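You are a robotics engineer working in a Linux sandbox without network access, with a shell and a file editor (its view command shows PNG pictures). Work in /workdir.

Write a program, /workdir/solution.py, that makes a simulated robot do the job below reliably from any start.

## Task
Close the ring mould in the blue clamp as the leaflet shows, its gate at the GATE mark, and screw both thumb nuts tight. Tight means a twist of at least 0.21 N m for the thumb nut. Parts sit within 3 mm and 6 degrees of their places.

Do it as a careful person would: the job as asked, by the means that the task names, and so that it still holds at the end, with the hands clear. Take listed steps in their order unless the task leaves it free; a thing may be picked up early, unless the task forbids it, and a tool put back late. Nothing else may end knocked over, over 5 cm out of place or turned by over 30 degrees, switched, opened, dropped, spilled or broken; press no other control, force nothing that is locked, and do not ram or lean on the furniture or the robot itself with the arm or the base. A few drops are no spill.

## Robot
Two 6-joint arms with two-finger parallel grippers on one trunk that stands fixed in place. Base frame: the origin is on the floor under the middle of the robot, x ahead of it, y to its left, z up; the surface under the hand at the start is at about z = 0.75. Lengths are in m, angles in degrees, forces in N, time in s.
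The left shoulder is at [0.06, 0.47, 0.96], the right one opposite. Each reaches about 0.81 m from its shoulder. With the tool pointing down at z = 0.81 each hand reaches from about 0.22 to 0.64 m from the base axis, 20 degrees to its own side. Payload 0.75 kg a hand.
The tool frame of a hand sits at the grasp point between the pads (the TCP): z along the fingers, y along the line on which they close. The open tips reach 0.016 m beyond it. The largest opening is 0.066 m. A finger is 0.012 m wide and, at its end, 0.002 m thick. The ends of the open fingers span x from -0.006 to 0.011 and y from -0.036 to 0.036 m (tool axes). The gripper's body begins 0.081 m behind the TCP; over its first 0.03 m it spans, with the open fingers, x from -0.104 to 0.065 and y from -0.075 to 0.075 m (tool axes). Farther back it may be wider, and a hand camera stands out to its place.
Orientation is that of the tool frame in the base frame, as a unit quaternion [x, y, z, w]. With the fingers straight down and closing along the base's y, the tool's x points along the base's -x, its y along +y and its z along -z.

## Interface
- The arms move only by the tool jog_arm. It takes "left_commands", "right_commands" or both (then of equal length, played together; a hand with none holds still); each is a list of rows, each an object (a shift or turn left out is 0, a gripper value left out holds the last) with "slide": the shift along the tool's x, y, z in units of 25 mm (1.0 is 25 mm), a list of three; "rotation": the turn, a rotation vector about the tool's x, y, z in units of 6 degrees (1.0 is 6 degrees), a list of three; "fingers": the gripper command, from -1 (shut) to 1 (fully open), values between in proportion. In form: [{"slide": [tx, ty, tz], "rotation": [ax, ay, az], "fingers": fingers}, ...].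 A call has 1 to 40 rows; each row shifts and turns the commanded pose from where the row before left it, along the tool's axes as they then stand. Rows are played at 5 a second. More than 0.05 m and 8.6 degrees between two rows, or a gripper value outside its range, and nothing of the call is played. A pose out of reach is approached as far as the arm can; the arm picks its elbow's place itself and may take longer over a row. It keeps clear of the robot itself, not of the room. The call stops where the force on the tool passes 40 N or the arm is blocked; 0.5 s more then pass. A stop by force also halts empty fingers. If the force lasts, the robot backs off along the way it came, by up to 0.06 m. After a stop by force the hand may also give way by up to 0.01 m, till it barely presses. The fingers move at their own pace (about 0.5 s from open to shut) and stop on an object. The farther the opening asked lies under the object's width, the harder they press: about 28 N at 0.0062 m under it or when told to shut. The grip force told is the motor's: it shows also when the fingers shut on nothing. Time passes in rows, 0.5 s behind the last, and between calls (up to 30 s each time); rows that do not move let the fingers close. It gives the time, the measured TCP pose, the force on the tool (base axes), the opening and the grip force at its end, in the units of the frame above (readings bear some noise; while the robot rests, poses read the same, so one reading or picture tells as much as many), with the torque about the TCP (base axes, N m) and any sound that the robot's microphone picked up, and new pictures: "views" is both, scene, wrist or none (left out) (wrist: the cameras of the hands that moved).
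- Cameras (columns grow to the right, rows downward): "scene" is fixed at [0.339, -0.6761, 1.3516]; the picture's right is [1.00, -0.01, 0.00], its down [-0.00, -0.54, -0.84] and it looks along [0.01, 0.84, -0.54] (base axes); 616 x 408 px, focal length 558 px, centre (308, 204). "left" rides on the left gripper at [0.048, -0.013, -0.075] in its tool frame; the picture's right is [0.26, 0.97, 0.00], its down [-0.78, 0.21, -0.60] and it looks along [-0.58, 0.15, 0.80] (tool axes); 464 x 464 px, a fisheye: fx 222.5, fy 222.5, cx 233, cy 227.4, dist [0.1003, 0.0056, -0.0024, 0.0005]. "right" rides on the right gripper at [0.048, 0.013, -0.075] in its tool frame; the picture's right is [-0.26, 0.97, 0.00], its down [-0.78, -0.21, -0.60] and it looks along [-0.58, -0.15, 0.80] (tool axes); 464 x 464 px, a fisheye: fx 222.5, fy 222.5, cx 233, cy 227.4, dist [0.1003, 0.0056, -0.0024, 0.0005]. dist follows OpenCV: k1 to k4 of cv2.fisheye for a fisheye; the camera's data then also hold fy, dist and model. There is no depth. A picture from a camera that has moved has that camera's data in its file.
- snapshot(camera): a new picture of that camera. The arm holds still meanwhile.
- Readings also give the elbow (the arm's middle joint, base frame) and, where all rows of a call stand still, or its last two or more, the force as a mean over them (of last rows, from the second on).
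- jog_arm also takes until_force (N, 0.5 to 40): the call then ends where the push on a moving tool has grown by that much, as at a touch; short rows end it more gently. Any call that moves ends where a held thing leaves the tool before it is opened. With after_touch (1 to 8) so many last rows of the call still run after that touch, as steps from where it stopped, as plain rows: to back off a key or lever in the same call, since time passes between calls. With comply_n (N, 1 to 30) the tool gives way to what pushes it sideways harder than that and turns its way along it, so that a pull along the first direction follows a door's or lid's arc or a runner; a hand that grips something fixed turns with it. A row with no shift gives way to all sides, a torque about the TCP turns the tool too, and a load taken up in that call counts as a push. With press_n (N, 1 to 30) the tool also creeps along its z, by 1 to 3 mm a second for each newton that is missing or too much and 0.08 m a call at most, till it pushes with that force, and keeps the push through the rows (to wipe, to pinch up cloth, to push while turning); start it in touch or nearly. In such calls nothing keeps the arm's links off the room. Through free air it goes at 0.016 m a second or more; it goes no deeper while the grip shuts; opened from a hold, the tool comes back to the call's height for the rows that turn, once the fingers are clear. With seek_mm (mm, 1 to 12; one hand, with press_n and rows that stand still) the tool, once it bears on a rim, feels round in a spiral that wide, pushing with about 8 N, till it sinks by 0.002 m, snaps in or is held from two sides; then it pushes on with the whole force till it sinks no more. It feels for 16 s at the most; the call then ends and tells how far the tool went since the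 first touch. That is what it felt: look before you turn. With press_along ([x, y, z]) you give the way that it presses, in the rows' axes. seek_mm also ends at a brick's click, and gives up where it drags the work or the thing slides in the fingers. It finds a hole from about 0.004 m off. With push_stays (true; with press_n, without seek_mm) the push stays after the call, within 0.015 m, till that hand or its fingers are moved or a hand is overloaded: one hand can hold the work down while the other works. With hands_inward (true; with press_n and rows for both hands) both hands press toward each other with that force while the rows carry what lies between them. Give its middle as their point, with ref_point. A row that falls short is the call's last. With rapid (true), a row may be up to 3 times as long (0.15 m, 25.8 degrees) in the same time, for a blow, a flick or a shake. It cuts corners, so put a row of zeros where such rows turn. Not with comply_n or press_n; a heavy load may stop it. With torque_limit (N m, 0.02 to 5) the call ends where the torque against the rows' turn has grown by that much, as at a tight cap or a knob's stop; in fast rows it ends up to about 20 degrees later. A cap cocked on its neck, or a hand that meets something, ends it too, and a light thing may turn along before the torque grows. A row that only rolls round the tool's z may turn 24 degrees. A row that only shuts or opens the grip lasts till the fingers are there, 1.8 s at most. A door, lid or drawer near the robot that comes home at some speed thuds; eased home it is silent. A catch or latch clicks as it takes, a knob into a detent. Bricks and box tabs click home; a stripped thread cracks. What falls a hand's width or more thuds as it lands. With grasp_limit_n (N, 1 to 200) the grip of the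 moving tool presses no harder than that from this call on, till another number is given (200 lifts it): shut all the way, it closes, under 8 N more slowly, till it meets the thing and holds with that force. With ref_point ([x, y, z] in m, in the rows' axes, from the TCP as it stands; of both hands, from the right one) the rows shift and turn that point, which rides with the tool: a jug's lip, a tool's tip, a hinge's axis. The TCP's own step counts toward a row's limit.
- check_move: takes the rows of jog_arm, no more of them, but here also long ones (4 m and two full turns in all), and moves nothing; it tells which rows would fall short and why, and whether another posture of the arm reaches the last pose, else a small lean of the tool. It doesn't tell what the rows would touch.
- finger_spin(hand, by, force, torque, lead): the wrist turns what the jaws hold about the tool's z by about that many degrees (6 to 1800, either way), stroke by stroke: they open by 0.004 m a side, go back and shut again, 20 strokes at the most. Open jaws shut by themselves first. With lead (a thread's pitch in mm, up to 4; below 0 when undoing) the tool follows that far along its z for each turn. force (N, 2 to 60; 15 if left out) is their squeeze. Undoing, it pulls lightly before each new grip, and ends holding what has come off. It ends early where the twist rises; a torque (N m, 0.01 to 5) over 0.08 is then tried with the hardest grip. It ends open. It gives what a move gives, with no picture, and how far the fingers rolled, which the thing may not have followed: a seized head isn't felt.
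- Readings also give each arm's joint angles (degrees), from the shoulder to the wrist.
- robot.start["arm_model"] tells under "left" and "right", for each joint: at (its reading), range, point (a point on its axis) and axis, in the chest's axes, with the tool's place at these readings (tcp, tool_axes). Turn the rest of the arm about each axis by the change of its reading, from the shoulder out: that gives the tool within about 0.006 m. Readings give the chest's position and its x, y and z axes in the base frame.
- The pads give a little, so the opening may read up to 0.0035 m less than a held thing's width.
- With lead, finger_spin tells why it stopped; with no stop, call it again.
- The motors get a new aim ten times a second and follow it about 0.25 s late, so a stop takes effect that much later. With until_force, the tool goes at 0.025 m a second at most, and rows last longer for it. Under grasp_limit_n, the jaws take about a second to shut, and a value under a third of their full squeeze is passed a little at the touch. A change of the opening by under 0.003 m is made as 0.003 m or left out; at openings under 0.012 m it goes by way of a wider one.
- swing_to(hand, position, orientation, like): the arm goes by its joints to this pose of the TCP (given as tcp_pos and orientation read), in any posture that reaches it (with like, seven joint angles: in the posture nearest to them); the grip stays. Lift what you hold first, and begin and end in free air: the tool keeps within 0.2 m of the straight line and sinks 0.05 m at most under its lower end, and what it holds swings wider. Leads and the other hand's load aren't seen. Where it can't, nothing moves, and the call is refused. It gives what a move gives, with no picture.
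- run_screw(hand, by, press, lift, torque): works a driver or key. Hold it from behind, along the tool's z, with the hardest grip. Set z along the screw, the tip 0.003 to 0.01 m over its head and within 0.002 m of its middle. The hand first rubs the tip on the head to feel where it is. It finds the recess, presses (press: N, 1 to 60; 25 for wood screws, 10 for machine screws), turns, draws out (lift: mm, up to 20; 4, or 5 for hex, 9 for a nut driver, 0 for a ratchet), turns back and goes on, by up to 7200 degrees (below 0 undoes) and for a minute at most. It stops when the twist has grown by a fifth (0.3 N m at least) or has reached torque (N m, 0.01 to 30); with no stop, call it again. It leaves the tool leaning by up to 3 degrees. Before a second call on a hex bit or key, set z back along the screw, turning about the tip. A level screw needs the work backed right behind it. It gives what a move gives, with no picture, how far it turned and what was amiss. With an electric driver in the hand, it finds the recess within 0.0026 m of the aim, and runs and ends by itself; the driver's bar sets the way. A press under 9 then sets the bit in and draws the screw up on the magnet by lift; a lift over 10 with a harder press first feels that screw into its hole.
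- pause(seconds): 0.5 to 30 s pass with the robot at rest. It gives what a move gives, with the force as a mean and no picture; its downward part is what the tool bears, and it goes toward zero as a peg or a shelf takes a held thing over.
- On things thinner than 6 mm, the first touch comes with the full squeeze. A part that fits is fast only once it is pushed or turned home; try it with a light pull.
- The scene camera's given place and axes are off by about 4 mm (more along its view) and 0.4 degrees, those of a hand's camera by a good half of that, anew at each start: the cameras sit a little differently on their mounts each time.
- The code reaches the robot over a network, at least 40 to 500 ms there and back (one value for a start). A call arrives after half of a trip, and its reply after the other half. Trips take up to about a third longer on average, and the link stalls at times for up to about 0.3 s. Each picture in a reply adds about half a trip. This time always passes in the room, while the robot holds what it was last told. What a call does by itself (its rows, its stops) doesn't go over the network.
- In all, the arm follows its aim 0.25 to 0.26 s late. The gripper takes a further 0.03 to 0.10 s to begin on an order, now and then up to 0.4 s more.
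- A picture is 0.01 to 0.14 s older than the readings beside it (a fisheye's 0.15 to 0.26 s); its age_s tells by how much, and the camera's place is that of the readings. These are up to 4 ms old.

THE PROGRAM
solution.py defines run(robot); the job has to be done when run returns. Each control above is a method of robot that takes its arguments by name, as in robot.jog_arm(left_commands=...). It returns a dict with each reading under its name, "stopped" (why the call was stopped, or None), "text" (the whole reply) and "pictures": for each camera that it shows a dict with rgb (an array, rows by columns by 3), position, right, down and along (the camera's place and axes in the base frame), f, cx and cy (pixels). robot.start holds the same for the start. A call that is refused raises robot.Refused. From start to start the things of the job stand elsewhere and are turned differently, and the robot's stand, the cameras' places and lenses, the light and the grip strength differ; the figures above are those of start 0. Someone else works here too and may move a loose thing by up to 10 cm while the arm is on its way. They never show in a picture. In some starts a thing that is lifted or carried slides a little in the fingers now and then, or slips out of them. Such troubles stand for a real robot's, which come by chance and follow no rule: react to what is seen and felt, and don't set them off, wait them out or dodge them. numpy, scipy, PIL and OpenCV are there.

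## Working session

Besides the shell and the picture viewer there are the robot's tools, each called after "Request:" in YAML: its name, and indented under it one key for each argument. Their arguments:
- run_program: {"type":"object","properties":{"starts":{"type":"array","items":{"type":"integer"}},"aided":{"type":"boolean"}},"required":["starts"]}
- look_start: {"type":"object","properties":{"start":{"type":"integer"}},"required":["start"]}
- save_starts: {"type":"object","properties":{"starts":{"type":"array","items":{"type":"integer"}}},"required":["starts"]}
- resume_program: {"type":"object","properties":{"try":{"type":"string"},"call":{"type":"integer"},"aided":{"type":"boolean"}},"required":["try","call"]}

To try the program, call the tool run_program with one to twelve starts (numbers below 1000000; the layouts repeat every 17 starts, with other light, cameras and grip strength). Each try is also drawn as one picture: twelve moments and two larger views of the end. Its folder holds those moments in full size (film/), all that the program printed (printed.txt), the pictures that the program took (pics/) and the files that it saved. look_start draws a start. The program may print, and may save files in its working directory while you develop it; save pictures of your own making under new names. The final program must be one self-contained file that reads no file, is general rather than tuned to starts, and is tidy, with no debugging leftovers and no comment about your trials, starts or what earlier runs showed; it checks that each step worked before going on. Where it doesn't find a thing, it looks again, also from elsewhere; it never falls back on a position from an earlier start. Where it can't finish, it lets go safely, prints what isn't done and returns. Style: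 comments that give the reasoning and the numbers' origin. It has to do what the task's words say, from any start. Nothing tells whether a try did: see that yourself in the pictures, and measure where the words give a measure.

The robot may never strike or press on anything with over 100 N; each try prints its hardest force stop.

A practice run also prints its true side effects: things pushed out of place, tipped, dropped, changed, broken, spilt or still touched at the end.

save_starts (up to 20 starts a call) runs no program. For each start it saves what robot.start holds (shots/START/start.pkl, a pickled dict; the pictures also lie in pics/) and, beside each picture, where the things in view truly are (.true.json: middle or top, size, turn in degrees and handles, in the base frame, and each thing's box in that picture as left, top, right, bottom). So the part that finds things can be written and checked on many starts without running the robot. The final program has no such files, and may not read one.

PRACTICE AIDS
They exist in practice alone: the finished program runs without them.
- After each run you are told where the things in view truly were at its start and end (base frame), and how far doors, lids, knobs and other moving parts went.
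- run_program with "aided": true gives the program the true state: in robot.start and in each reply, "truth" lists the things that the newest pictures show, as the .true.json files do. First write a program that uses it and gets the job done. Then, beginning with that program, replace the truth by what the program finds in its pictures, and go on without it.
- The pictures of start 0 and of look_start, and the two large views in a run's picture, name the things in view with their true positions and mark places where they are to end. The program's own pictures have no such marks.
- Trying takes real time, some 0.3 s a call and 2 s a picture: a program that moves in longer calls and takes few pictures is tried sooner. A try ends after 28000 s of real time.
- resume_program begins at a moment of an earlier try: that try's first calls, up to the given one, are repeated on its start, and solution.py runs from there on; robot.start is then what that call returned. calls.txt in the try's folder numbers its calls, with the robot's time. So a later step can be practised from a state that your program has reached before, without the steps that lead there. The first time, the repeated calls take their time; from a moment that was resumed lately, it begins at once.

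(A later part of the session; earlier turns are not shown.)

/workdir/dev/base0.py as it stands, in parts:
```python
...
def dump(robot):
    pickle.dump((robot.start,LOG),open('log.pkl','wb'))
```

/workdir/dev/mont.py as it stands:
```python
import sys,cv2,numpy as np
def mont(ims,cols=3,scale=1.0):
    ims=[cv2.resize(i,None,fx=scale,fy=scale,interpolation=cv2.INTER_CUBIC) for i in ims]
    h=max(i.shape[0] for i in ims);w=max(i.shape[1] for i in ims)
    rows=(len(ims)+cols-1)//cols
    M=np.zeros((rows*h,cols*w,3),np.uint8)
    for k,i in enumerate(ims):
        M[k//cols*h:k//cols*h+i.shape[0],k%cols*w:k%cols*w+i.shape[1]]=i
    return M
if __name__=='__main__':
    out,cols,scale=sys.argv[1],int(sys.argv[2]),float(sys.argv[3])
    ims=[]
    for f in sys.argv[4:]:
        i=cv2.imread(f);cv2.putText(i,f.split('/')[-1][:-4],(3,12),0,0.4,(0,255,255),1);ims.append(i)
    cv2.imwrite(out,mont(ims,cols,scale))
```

```bash
cd /workdir; P=runs/005_start16/pics; ls $P/*left.png | wc -l; python3 - <<'EOF'
import pickle,numpy as np,cv2,sys
sys.path.insert(0,'dev')
from mont import mont
ims=[]
for st in [0,16,3]:
    s,L=pickle.load(open(f'runs/005_start{st}/log.pkl','rb'))
    pics=[(l[0],l[4]['pictures'][l[1]]['rgb']) for l in L if l[1] in l[4].get('pictures',{})]
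    print(st,len(pics))
    idx={0:[2,23,53,55],16:[0,8,69,77],3:[4,57,80,82]}[st]
    for i in idx: ims.append(pics[i][1][:,:,::-1])
cv2.imwrite('pics/m.png',mont(ims,4,0.9))
print(L[5][4].keys())
EOF
```

```text
62
0 84
16 84
3 84
dict_keys(['stopped', 'text', 't', 'left_tcp_pos', 'left_orientation', 'left_ft_force', 'left_mean force', 'left_torque', 'left_opening', 'left_finger_force', 'left_joint angles', 'left_elbow', 'right_tcp_pos', 'right_orientation', 'right_ft_force', 'right_mean force', 'right_torque', 'right_opening', 'right_finger_force', 'right_joint angles', 'right_elbow', "left joints allow a turn about the tool's z of", 'chest position', 'chest axes', 'truth', 'pictures'])
```

View /workdir/pics/m.png

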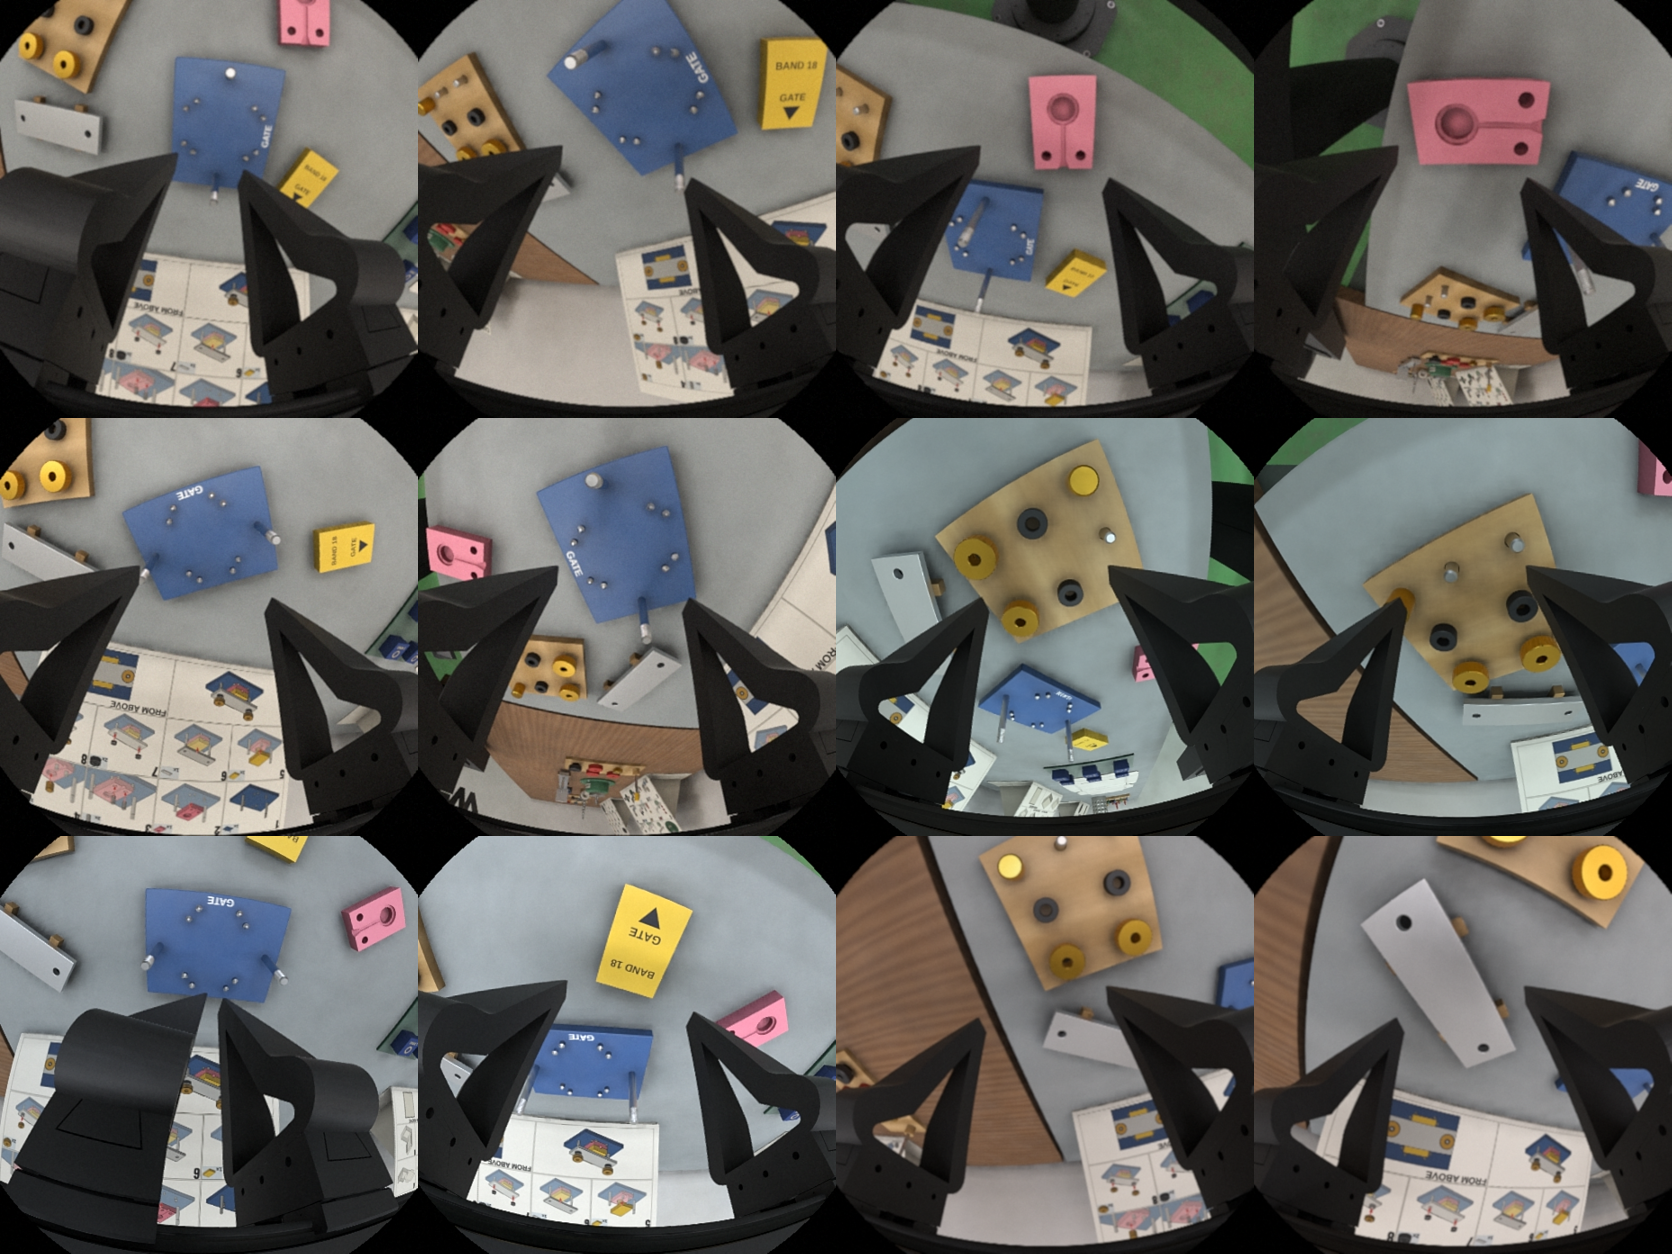

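```bash
cd /workdir; python3 - <<'EOF'
import pickle,numpy as np,cv2,sys
sys.path.insert(0,'dev')
from mont import mont
from scipy.spatial.transform import Rotation as Rot
s,L=pickle.load(open(f'runs/005_start3/log.pkl','rb'))
P=[l[4] for l in L if l[0]=='fingers' and l[1]=='left']
for side in ['left','right']:
    Ms=[];ps=[]
    for l in L:
        r=l[4]
        if side in r.get('pictures',{}):
            p=r['pictures'][side];R=Rot.from_quat(r[side+'_orientation']).as_matrix()
            Ms.append(R.T@np.c_[p['right'],p['down'],p['along']]);ps.append(R.T@(p['position']-r[side+'_tcp_pos']))
    print(side,np.round(np.mean(Ms,0),5).tolist(),np.round(np.mean(ps,0),5),np.std(ps,0), Rot.from_matrix(np.mean(Ms,0)).as_rotvec())
ims=[]
for k in [0,2]:
    im=P[k]['pictures']['left']['rgb'][120:460,:,::-1].astype(float)
    im=(255*(im/255)**0.55).astype(np.uint8)
    im=cv2.resize(im,None,fx=3,fy=3,interpolation=cv2.INTER_CUBIC)
    for x in range(0,464,20):
        cv2.line(im,(x*3+1,0),(x*3+1,8),(0,0,255));cv2.putText(im,str(x),(x*3-8,20),0,0.35,(0,0,255))
        for y in range(120,460,20): cv2.circle(im,(x*3+1,(y-120)*3+1),1,(0,0,255),-1)
    for y in range(120,460,20): cv2.putText(im,str(y),(4,(y-120)*3+5),0,0.35,(0,0,255))
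    cv2.imwrite(f'pics/f{k}.png',im)
EOF
```

```text
left [[0.25471, -0.77594, -0.5771], [0.96702, 0.2042, 0.15224], [-0.00028, -0.59684, 0.80235]] [ 0.04785 -0.01302 -0.07389] [0.00028193 0.00022906 0.00013167] [-0.54391981 -0.41884234  1.2655876 ]
right [[-0.25716, -0.77543, -0.57666], [0.96637, -0.20644, -0.15335], [-0.00012, -0.59672, 0.80245]] [ 0.04743  0.01265 -0.07664] [0.00026346 0.00024139 0.0002126 ] [-0.44808842 -0.58270015  1.76040196]
```

View /workdir/pics/f0.png

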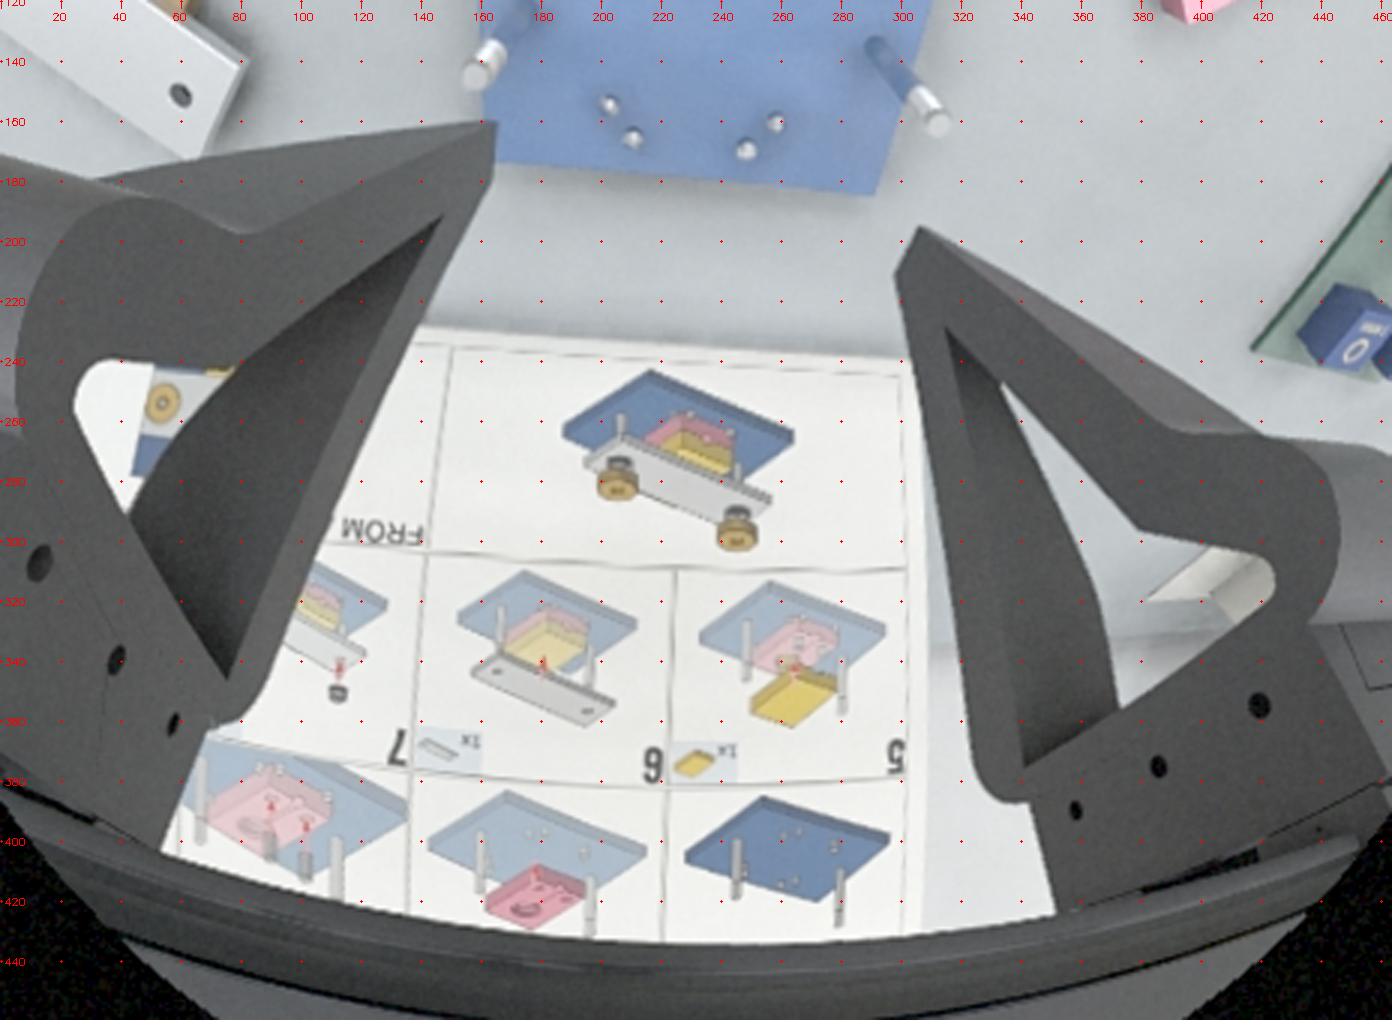

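View /workdir/pics/f2.png

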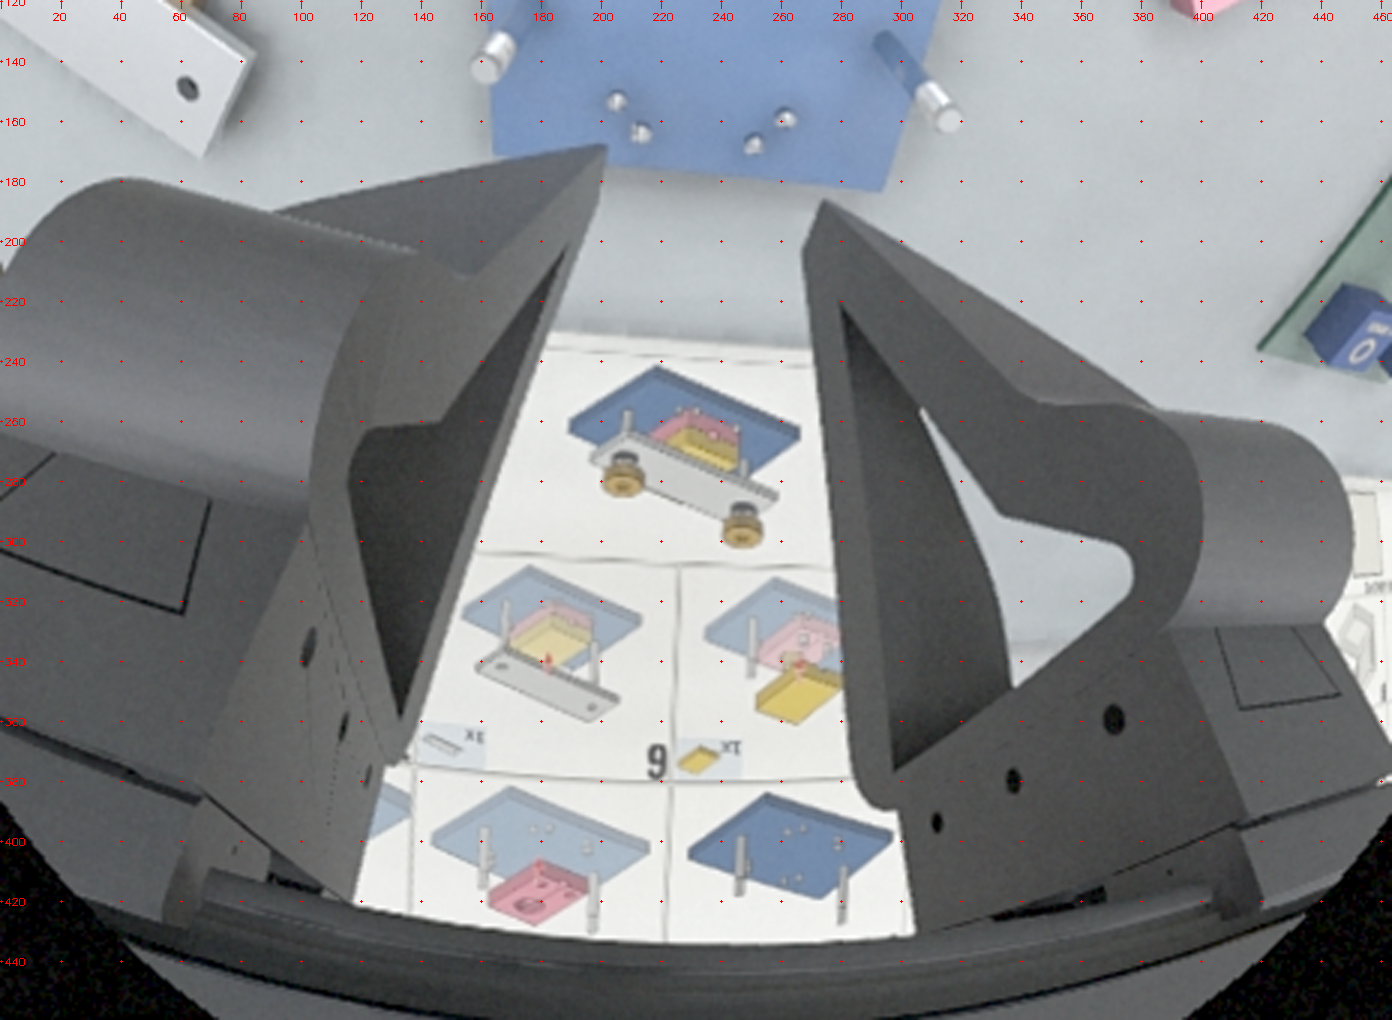

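```bash
cd /workdir; cat > dev/cal.py <<'EOF'
import pickle,numpy as np,cv2,sys
from scipy.spatial.transform import Rotation as Rot
from scipy.optimize import least_squares
sys.path.insert(0,'/workdir/dev')
from mont import mont
K=np.array([0.1003,0.0056,-0.0024,0.0005])
def proj(P,f=222.5,cx=232.5,cy=226.9):
    r=np.hypot(P[...,0],P[...,1])+1e-12;t=np.arctan2(r,P[...,2]);t2=t*t
    d=f*t*(1+t2*(K[0]+t2*(K[1]+t2*(K[2]+t2*K[3]))))/r
    return np.stack([P[...,0]*d+cx,P[...,1]*d+cy],-1)
def ray(uv,f=222.5,cx=232.5,cy=226.9):
    x=(np.array(uv,float)-[cx,cy])/f;d=np.linalg.norm(x,axis=-1)+1e-12;t=d.copy()
    for _ in range(12):
        t2=t*t;t=d/(1+t2*(K[0]+t2*(K[1]+t2*(K[2]+t2*K[3]))))
    return np.concatenate([x/d[...,None]*np.sin(t)[...,None],np.cos(t)[...,None]],-1)
def T_(R,p):
    T=np.eye(4);T[:3,:3]=R;T[:3,3]=p;return T
def camT(p): return T_(Rot.from_matrix(np.c_[p['right'],p['down'],p['along']]).as_matrix(),p['position'])
def toolT(r,s): return T_(Rot.from_quat(r[s+'_orientation']).as_matrix(),r[s+'_tcp_pos'])
inv=np.linalg.inv
def mount(L,side):
    Ts=[inv(toolT(l[4],side))@camT(l[4]['pictures'][side]) for l in L if side in l[4].get('pictures',{})]
    return T_(Rot.from_matrix(np.array([T[:3,:3] for T in Ts])).mean().as_matrix(),np.mean([T[:3,3] for T in Ts],0))
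EOF
python3 - <<'EOF'
import sys;sys.path.insert(0,'dev')
from cal import *
s,L=pickle.load(open(f'runs/005_start3/log.pkl','rb'))
M=mount(L,'left')
def tri(a,b,sg):
    # finger frame: y measured from the pad's nominal place
    A=np.zeros((3,3));B=np.zeros(3)
    for uv,op in [(a,0.066),(b,0.033)]:
        d=M[:3,:3]@ray(uv);o=M[:3,3]-[0,sg*op/2,0];Q=np.eye(3)-np.outer(d,d);A+=Q;B+=Q@o
    p=np.linalg.solve(A,B);return np.round(p*1e3*[1,sg,1],1)
D=lambda x,y:((x-1)/3,(y-1)/3+120)
print('-y tip front',tri(D(497,122),D(606,145),-1),'back',tri(D(493,180),D(600,200),-1))
print('+y tip front',tri(D(920,227),D(824,200),1),'back',tri(D(895,273),D(802,250),1))
print('+y heel',tri(D(973,760),D(850,770),1),'heel2',tri(D(1030,800),D(900,812),1))
print('+y notch',tri(D(1178,431),D(1035,400),1),'-y notch',tri(D(245,232),D(470,276),-1))
print('+y bulge root',tri(D(1310,625),D(1168,628),1),' outer',tri(D(1310,625),D(1168,628),1))
print('+y holes',tri(D(1259,705),D(1114,719),1),tri(D(1159,767),D(1013,781),1),tri(D(1076,810),D(937,822),1))
print('-y holes',tri(D(39,563),D(309,645),-1),tri(D(116,660),D(344,725),-1),tri(D(173,723),D(368,773),-1))
print('+y pad corner',tri(D(946,327),D(841,303),1),tri(D(1025,767),D(893,772),1),'-y',tri(D(442,216),D(567,245),-1),tri(D(227,678),D(401,718),-1))
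print('+y base',tri(D(1058,912),D(916,935),1),'-y',tri(D(161,852),D(352,905),-1))
for st in [0,16,3]:
    s,L=pickle.load(open(f'runs/005_start{st}/log.pkl','rb'))
    for side in ['left','right']:
        M=mount(L,side);print(st,side,np.round(M[:3,3]*1e3,2),np.round(Rot.from_matrix(M[:3,:3]).as_euler('ZYZ',degrees=True),2))
EOF
```

```text
-y tip front [ 8.9  0.4 19.1] back [ 0.6 -0.5 17. ]
+y tip front [ 9.5  0.3 17. ] back [ 0.2  0.1 17.3]
+y heel [-24.1   6.8 -50.7] heel2 [-17.9   8.7 -57.3]
+y notch [ 21.7   4.3 -38.6] -y notch [ 21.2   5.3 -37.3]
+y bulge root [ 20.7   7.6 -57.6]  outer [ 20.7   7.6 -57.6]
+y holes [ 13.2   8.2 -60.3] [  1.6   7.8 -60.5] [-10.6   8.  -60.4]
-y holes [ 13.4   7.8 -60.3] [  1.4   7.6 -60.3] [-10.7   7.6 -60.2]
+y pad corner [ 3.   2.3 -0.4] [-15.5   7.2 -54.1] -y [ 2.8  1.9 -0.5] [-15.9   7.  -53.6]
+y base [-16.6   7.6 -69.4] -y [-18.    7.6 -69.4]
0 left [ 48.01 -12.55 -74.19] [165.05  36.73 -89.99]
0 right [ 47.53  12.39 -76.26] [-165.32   36.68  -89.97]
16 left [ 47.61 -12.33 -74.21] [165.2   36.59 -90.05]
16 right [ 47.81  12.52 -76.19] [-165.17   36.59  -90.04]
3 left [ 47.85 -13.02 -73.89] [165.22  36.64 -89.97]
3 right [ 47.43  12.65 -76.64] [-165.11   36.63  -89.99]
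```

```bash
cd /workdir; cat > dev/calfing.py <<'EOF'
# finger edges as 3D lines + per-hand mount + edge bias, from the pictures at several openings
import sys;sys.path.insert(0,'/workdir/dev')
from cal import *
def measure(img,uv,n,rng,sign=None):
    s=np.arange(-rng-1,rng+1.01,0.25)
    t=np.c_[-n[:,1],n[:,0]]
    prof=0
    for k in (-1,0,1):
        xy=(uv[:,None]+n[:,None]*s[None,:,None]+k*t[:,None]).astype(np.float32)
        prof=prof+cv2.remap(img,xy[...,0],xy[...,1],cv2.INTER_CUBIC)/3
    g=(prof[:,8:]-prof[:,:-8])/2;s=s[4:-4]
    g=np.linalg.norm(g,axis=-1) if sign is None else g.mean(-1)*sign
    k=np.clip(g.argmax(1),1,len(s)-2);i=np.arange(len(k))
    a,b,c=g[i,k-1],g[i,k],g[i,k+1]
    return s[k]+0.25*np.clip(0.5*(a-c)/(a-2*b+c-1e-9),-1,1),b
# corners mm: tip front, tip back, heel (z fixed), outer front (z fixed)
x0=np.array([9.3,0.3,17, 0.3,0,17, -22,6.5, 21.5,22, 1.5])
def lines(x):
    tf,tb=x[0:3],x[3:6];heel=np.r_[x[6:8],-48];of=np.r_[x[8:10],-38]
    return [(tf+[0,x[10]*0,0],tb,0.2,0.8,5),(tb,heel,0.05,0.9,40),(tf+[0,x[10],0],of,0.05,0.7,30)]
def samples(x,op):
    P=[];T=[];I=[];E=[]
    for sg in (-1,1):
        for e,(a,b,t0,t1,n) in enumerate(lines(x)):
            t=np.linspace(t0,t1,n)[:,None];p=(a+(b-a)*t)*1e-3
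            m=np.array([1,sg,1]);o=[0,sg*op/2,0]
            P.append(p*m+o);T.append(np.tile((b-a)*m,(n,1)));I.append(np.tile(np.array([0.004,0.008,-0.02])*m+o,(n,1)));E+=[e]*n
    return np.vstack(P),np.vstack(T),np.vstack(I),np.array(E)
if __name__=='__main__':
    H=[]
    for st in [0,16,3]:
        s,L=pickle.load(open(f'/workdir/runs/005_start{st}/log.pkl','rb'))
        for side in ['left','right']:
            M=mount(L,side)
            R=[l[4] for l in L if l[1]==side and side in l[4].get('pictures',{})]
            R=R[:4]+R[6:16:3]
            H.append((st,side,M,[(r['pictures'][side]['rgb'].astype(np.float32),r[side+'_opening']) for r in R]))
    def cam(h,v):
        M=H[h][2].copy();M[:3,3]+=v[:3]*1e-3;M[:3,:3]=Rot.from_rotvec(np.radians(v[3:6])).as_matrix()@M[:3,:3];return inv(M)
    X=np.r_[x0,np.zeros(7*len(H))];n0=len(x0)
    tr=lambda T,P:P@T[:3,:3].T+T[:3,3]
    for rng in [12,8,5,3,2,2]:
        obs=[]
        for h in range(len(H)):
            C=cam(h,X[n0+7*h:])
            for img,op in H[h][3]:
                P,T,I,E=samples(X[:n0],op);uv=proj(tr(C,P));t=proj(tr(C,P+T*1e-5))-uv;n=np.c_[-t[:,1],t[:,0]];n/=np.linalg.norm(n,axis=1)[:,None]
                n*=np.sign(((uv-proj(tr(C,I)))*n).sum(1))[:,None]
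                d,g=measure(img,uv,n,rng,1);ok=g>6
                obs.append((h,op,ok,(uv+n*d[:,None])[ok],n[ok],E[ok]))
        def res(X):
            r=[]
            for h,op,ok,m,n,E in obs:
                v=X[n0+7*h:];r.append((((proj(tr(cam(h,v),samples(X[:n0],op)[0][ok]))-m)*n).sum(1)+v[6])/0.3)
            V=X[n0:].reshape(-1,7)
            return np.concatenate(r+[(V/[2,2,2,.25,.25,.25,.3]).ravel(),[(X[5]-X[2])/0.1,(X[4])/0.3,(X[1]-X[4])/0.3]])
        X=least_squares(res,X,loss='soft_l1',max_nfev=8).x
        r=res(X);print(rng,np.round(X[:n0],2),'mad px',np.median(abs(r))*0.3)
    for h in range(len(H)): print(H[h][:2],np.round(X[n0+7*h:n0+7*h+7],2),np.round(inv(cam(h,X[n0+7*h:]))[:3,3]*1e3,2))
    pickle.dump((X[:n0],{H[h][:2]:inv(cam(h,X[n0+7*h:])) for h in range(len(H))}),open('/workdir/dev/fing.pkl','wb'))
    ims=[]
    for h,k in [(4,0),(4,2),(4,3),(1,0),(1,2),(2,3)]:
        img,op=H[h][3][k];im=cv2.resize((255*(img[130:400,60:400,::-1]/255)**0.6).astype(np.uint8),None,fx=2,fy=2,interpolation=cv2.INTER_CUBIC)
        for u in proj(tr(cam(h,X[n0+7*h:]),samples(X[:n0],op)[0])): cv2.circle(im,(int((u[0]-60)*2+1),int((u[1]-130)*2+1)),1,(0,0,255),-1)
        ims.append(im)
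    cv2.imwrite('/workdir/pics/m.png',mont(ims,3,0.8))
EOF
time python3 dev/calfing.py
```

```text
12 [ 8.610e+00  3.000e-01  1.676e+01 -1.000e-02 -1.100e-01  1.700e+01
 -2.258e+01  5.800e+00  2.083e+01  2.186e+01  1.370e+00] mad px 0.3554232215519099
8 [  8.91   0.52  16.91  -0.59   0.19  16.85 -23.52   6.24  20.71  22.34
   1.81] mad px 0.1609923361536655
5 [  7.69  -0.32  15.    -2.46  -0.39  14.91 -24.55   6.19  19.12  24.86
   2.54] mad px 0.08696879772171923
3 [  8.3   -0.3   15.33  -1.79  -0.38  15.3  -24.76   6.25  19.19  25.11
   2.62] mad px 0.08033673919155872
2 [  8.25  -0.29  15.06  -1.85  -0.38  15.05 -24.9    6.23  18.91  25.01
   2.59] mad px 0.07905506847061994
2 [  8.26  -0.3   15.21  -1.85  -0.39  15.19 -24.97   6.24  18.95  25.06
   2.6 ] mad px 0.08033675673640184
(0, 'left') [-0.99  0.58 -0.57 -0.21  0.01 -0.04 -1.04] [ 47.01 -11.97 -74.75]
(0, 'right') [ 1.41 -0.68 -4.05  0.18 -0.02  0.17 -0.88] [ 48.94  11.71 -80.31]
(16, 'left') [-0.04  1.93  2.53 -0.31 -0.24 -0.02 -0.73] [ 47.57 -10.4  -71.68]
(16, 'right') [ 0.16 -0.01  0.65 -0.11  0.01  0.26 -0.75] [ 47.97  12.52 -75.54]
(3, 'left') [-1.55 -0.48 -2.83 -0.2   0.14 -0.08 -0.8 ] [ 46.3  -13.51 -76.72]
(3, 'right') [ 0.93  1.    2.5  -0.18  0.05 -0.11 -1.02] [ 48.36  13.65 -74.14]
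real	0m16.414s
user	0m19.665s
sys	0m0.292s
```

View /workdir/pics/m.png

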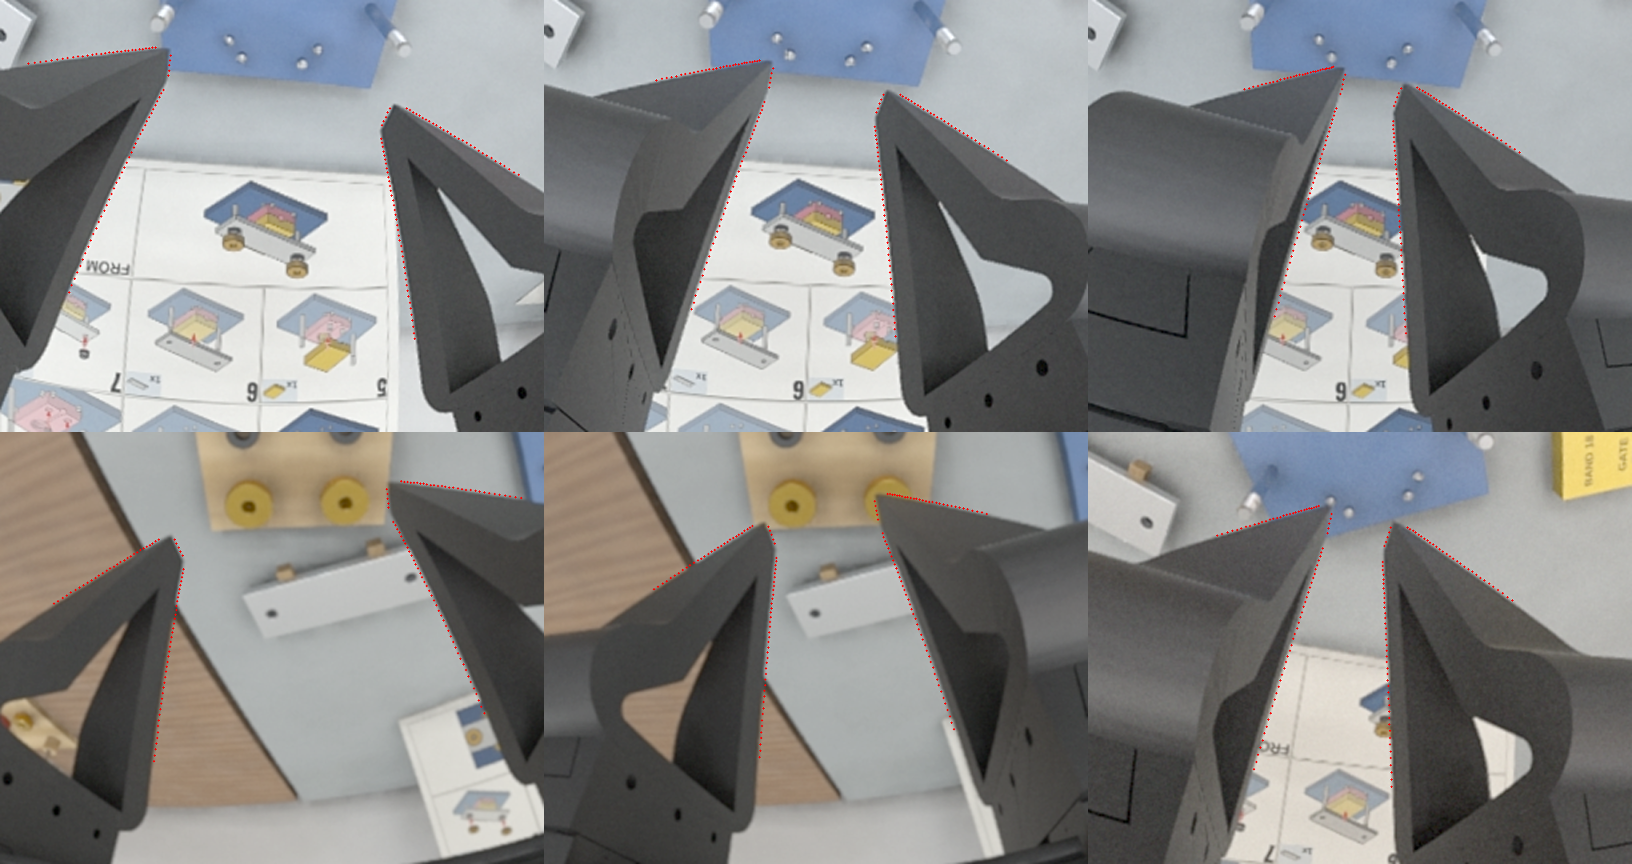

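```bash
cd /workdir; python3 - <<'EOF'
import sys;sys.path.insert(0,'dev')
from calfing import *
x,Ms=pickle.load(open('dev/fing.pkl','rb'))
tr=lambda T,P:P@T[:3,:3].T+T[:3,3]
np.set_printoptions(linewidth=200,suppress=True)
for st in [0,16,3]:
    s,L=pickle.load(open(f'runs/005_start{st}/log.pkl','rb'))
    for side in ['left','right']:
        R=[l[4] for l in L if l[1]==side and side in l[4].get('pictures',{})][6:]
        C=inv(Ms[st,side]);P,T,I,E=samples(x,0.066);k=E==2
        P,T,I=P[k],T[k],I[k]
        uv=proj(tr(C,P));t=proj(tr(C,P+T*1e-5))-uv;n=np.c_[-t[:,1],t[:,0]];n/=np.linalg.norm(n,axis=1)[:,None]
        n*=np.sign(((uv-proj(tr(C,I)))*n).sum(1))[:,None]
        ss=np.arange(-7,6.01,0.25);xy=(uv[:,None]+n[:,None]*ss[None,:,None]).astype(np.float32)
        pr=np.vstack([cv2.remap(r['pictures'][side]['rgb'].astype(np.float32).mean(-1),xy[...,0],xy[...,1],cv2.INTER_CUBIC) for r in R[:20]])
        pr=np.median(pr[(pr[:,-1]>110)&(pr[:,-1]<170)],0)
        out=[]
        for g in [1,1.5,2.2]:
            q=pr**g;q=(q-q[:4].mean())/(q[-4:].mean()-q[:4].mean());q=np.maximum.accumulate(q)
            a,b,c=np.interp([.1,.5,.9],q,ss);out.append(f'g{g}: mid {b:.2f} lo {b-a:.2f} hi {c-b:.2f}')
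        print(st,side,' | '.join(out),np.round(pr[::4]))
EOF
```

```text
0 left g1: mid -1.00 lo 1.20 hi 1.21 | g1.5: mid -0.84 lo 1.22 hi 1.15 | g2.2: mid -0.65 lo 1.20 hi 1.07 [ 43.  44.  44.  45.  45.  57.  89. 121. 134. 136. 135. 135. 135. 135.]
0 right g1: mid -0.94 lo 1.14 hi 1.16 | g1.5: mid -0.78 lo 1.16 hi 1.10 | g2.2: mid -0.59 lo 1.12 hi 1.02 [ 41.  42.  43.  43.  42.  52.  83. 116. 130. 131. 130. 130. 130. 130.]
16 left g1: mid -0.83 lo 0.95 hi 0.93 | g1.5: mid -0.70 lo 0.96 hi 0.88 | g2.2: mid -0.55 lo 0.93 hi 0.80 [ 46.  47.  48.  49.  47.  51.  87. 133. 148. 146. 145. 146. 146. 146.]
16 right g1: mid -0.86 lo 0.83 hi 0.79 | g1.5: mid -0.76 lo 0.84 hi 0.73 | g2.2: mid -0.62 lo 0.82 hi 0.66 [ 43.  43.  44.  45.  43.  45.  81. 128. 137. 134. 134. 134. 134. 134.]
3 left g1: mid -0.81 lo 0.80 hi 0.74 | g1.5: mid -0.72 lo 0.80 hi 0.68 | g2.2: mid -0.61 lo 0.78 hi 0.62 [ 52.  53.  54.  55.  54.  54.  90. 145. 156. 152. 151. 151. 151. 152.]
3 right g1: mid -1.09 lo 1.23 hi 1.29 | g1.5: mid -0.92 lo 1.24 hi 1.22 | g2.2: mid -0.71 lo 1.21 hi 1.14 [ 38.  39.  40.  40.  40.  54.  87. 116. 128. 129. 128. 128. 129. 129.]
```

```bash
cd /workdir; sed -i 's|\[2,2,2,.25,.25,.25,.3\]|[2,2,2,.25,.25,.25,.002]|; s|,(X\[4\])/0.3,(X\[1\]-X\[4\])/0.3\]|,(X[1]-X[4])/0.1]|' dev/calfing.py; sed -i '1a import numpy;numpy.set_printoptions(linewidth=200,suppress=True)' dev/calfing.py; python3 dev/calfing.py
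```

```text
12 [  8.63   0.29  16.77  -0.01  -0.12  17.   -22.58   5.81  20.83  21.86   1.37] mad px 0.36716470930230166
8 [  8.84   0.57  16.86  -0.49   0.21  16.83 -23.51   6.28  20.68  22.34   1.82] mad px 0.16376705400895245
5 [  9.07   0.23  16.37  -0.33   0.06  16.11 -23.99   6.48  20.27  24.1    2.41] mad px 0.09262673778108535
3 [  9.09   0.23  16.31  -0.33   0.05  16.08 -24.     6.48  20.21  24.3    2.43] mad px 0.09368992518332155
2 [  9.09   0.23  16.31  -0.33   0.06  16.08 -24.     6.49  20.2   24.32   2.43] mad px 0.09195386357410787
2 [  9.09   0.22  16.3   -0.33   0.06  16.07 -24.     6.49  20.19  24.35   2.43] mad px 0.09303207494992623
(0, 'left') [-0.4   0.65 -0.05 -0.13  0.6  -0.06 -0.04] [ 47.61 -11.9  -74.24]
(0, 'right') [ 2.06 -0.76 -3.54  0.11  0.48  0.18 -0.  ] [ 49.59  11.63 -79.8 ]
(16, 'left') [ 0.79  1.92  2.61 -0.25  0.22 -0.05  0.  ] [ 48.4  -10.41 -71.61]
(16, 'right') [ 0.95 -0.01  0.76 -0.17  0.48  0.28  0.  ] [ 48.76  12.51 -75.42]
(3, 'left') [-0.8  -0.45 -2.55 -0.13  0.6  -0.1  -0.01] [ 47.05 -13.48 -76.44]
(3, 'right') [ 1.53  0.91  3.13 -0.26  0.61 -0.09 -0.  ] [ 48.96  13.56 -73.51]
```

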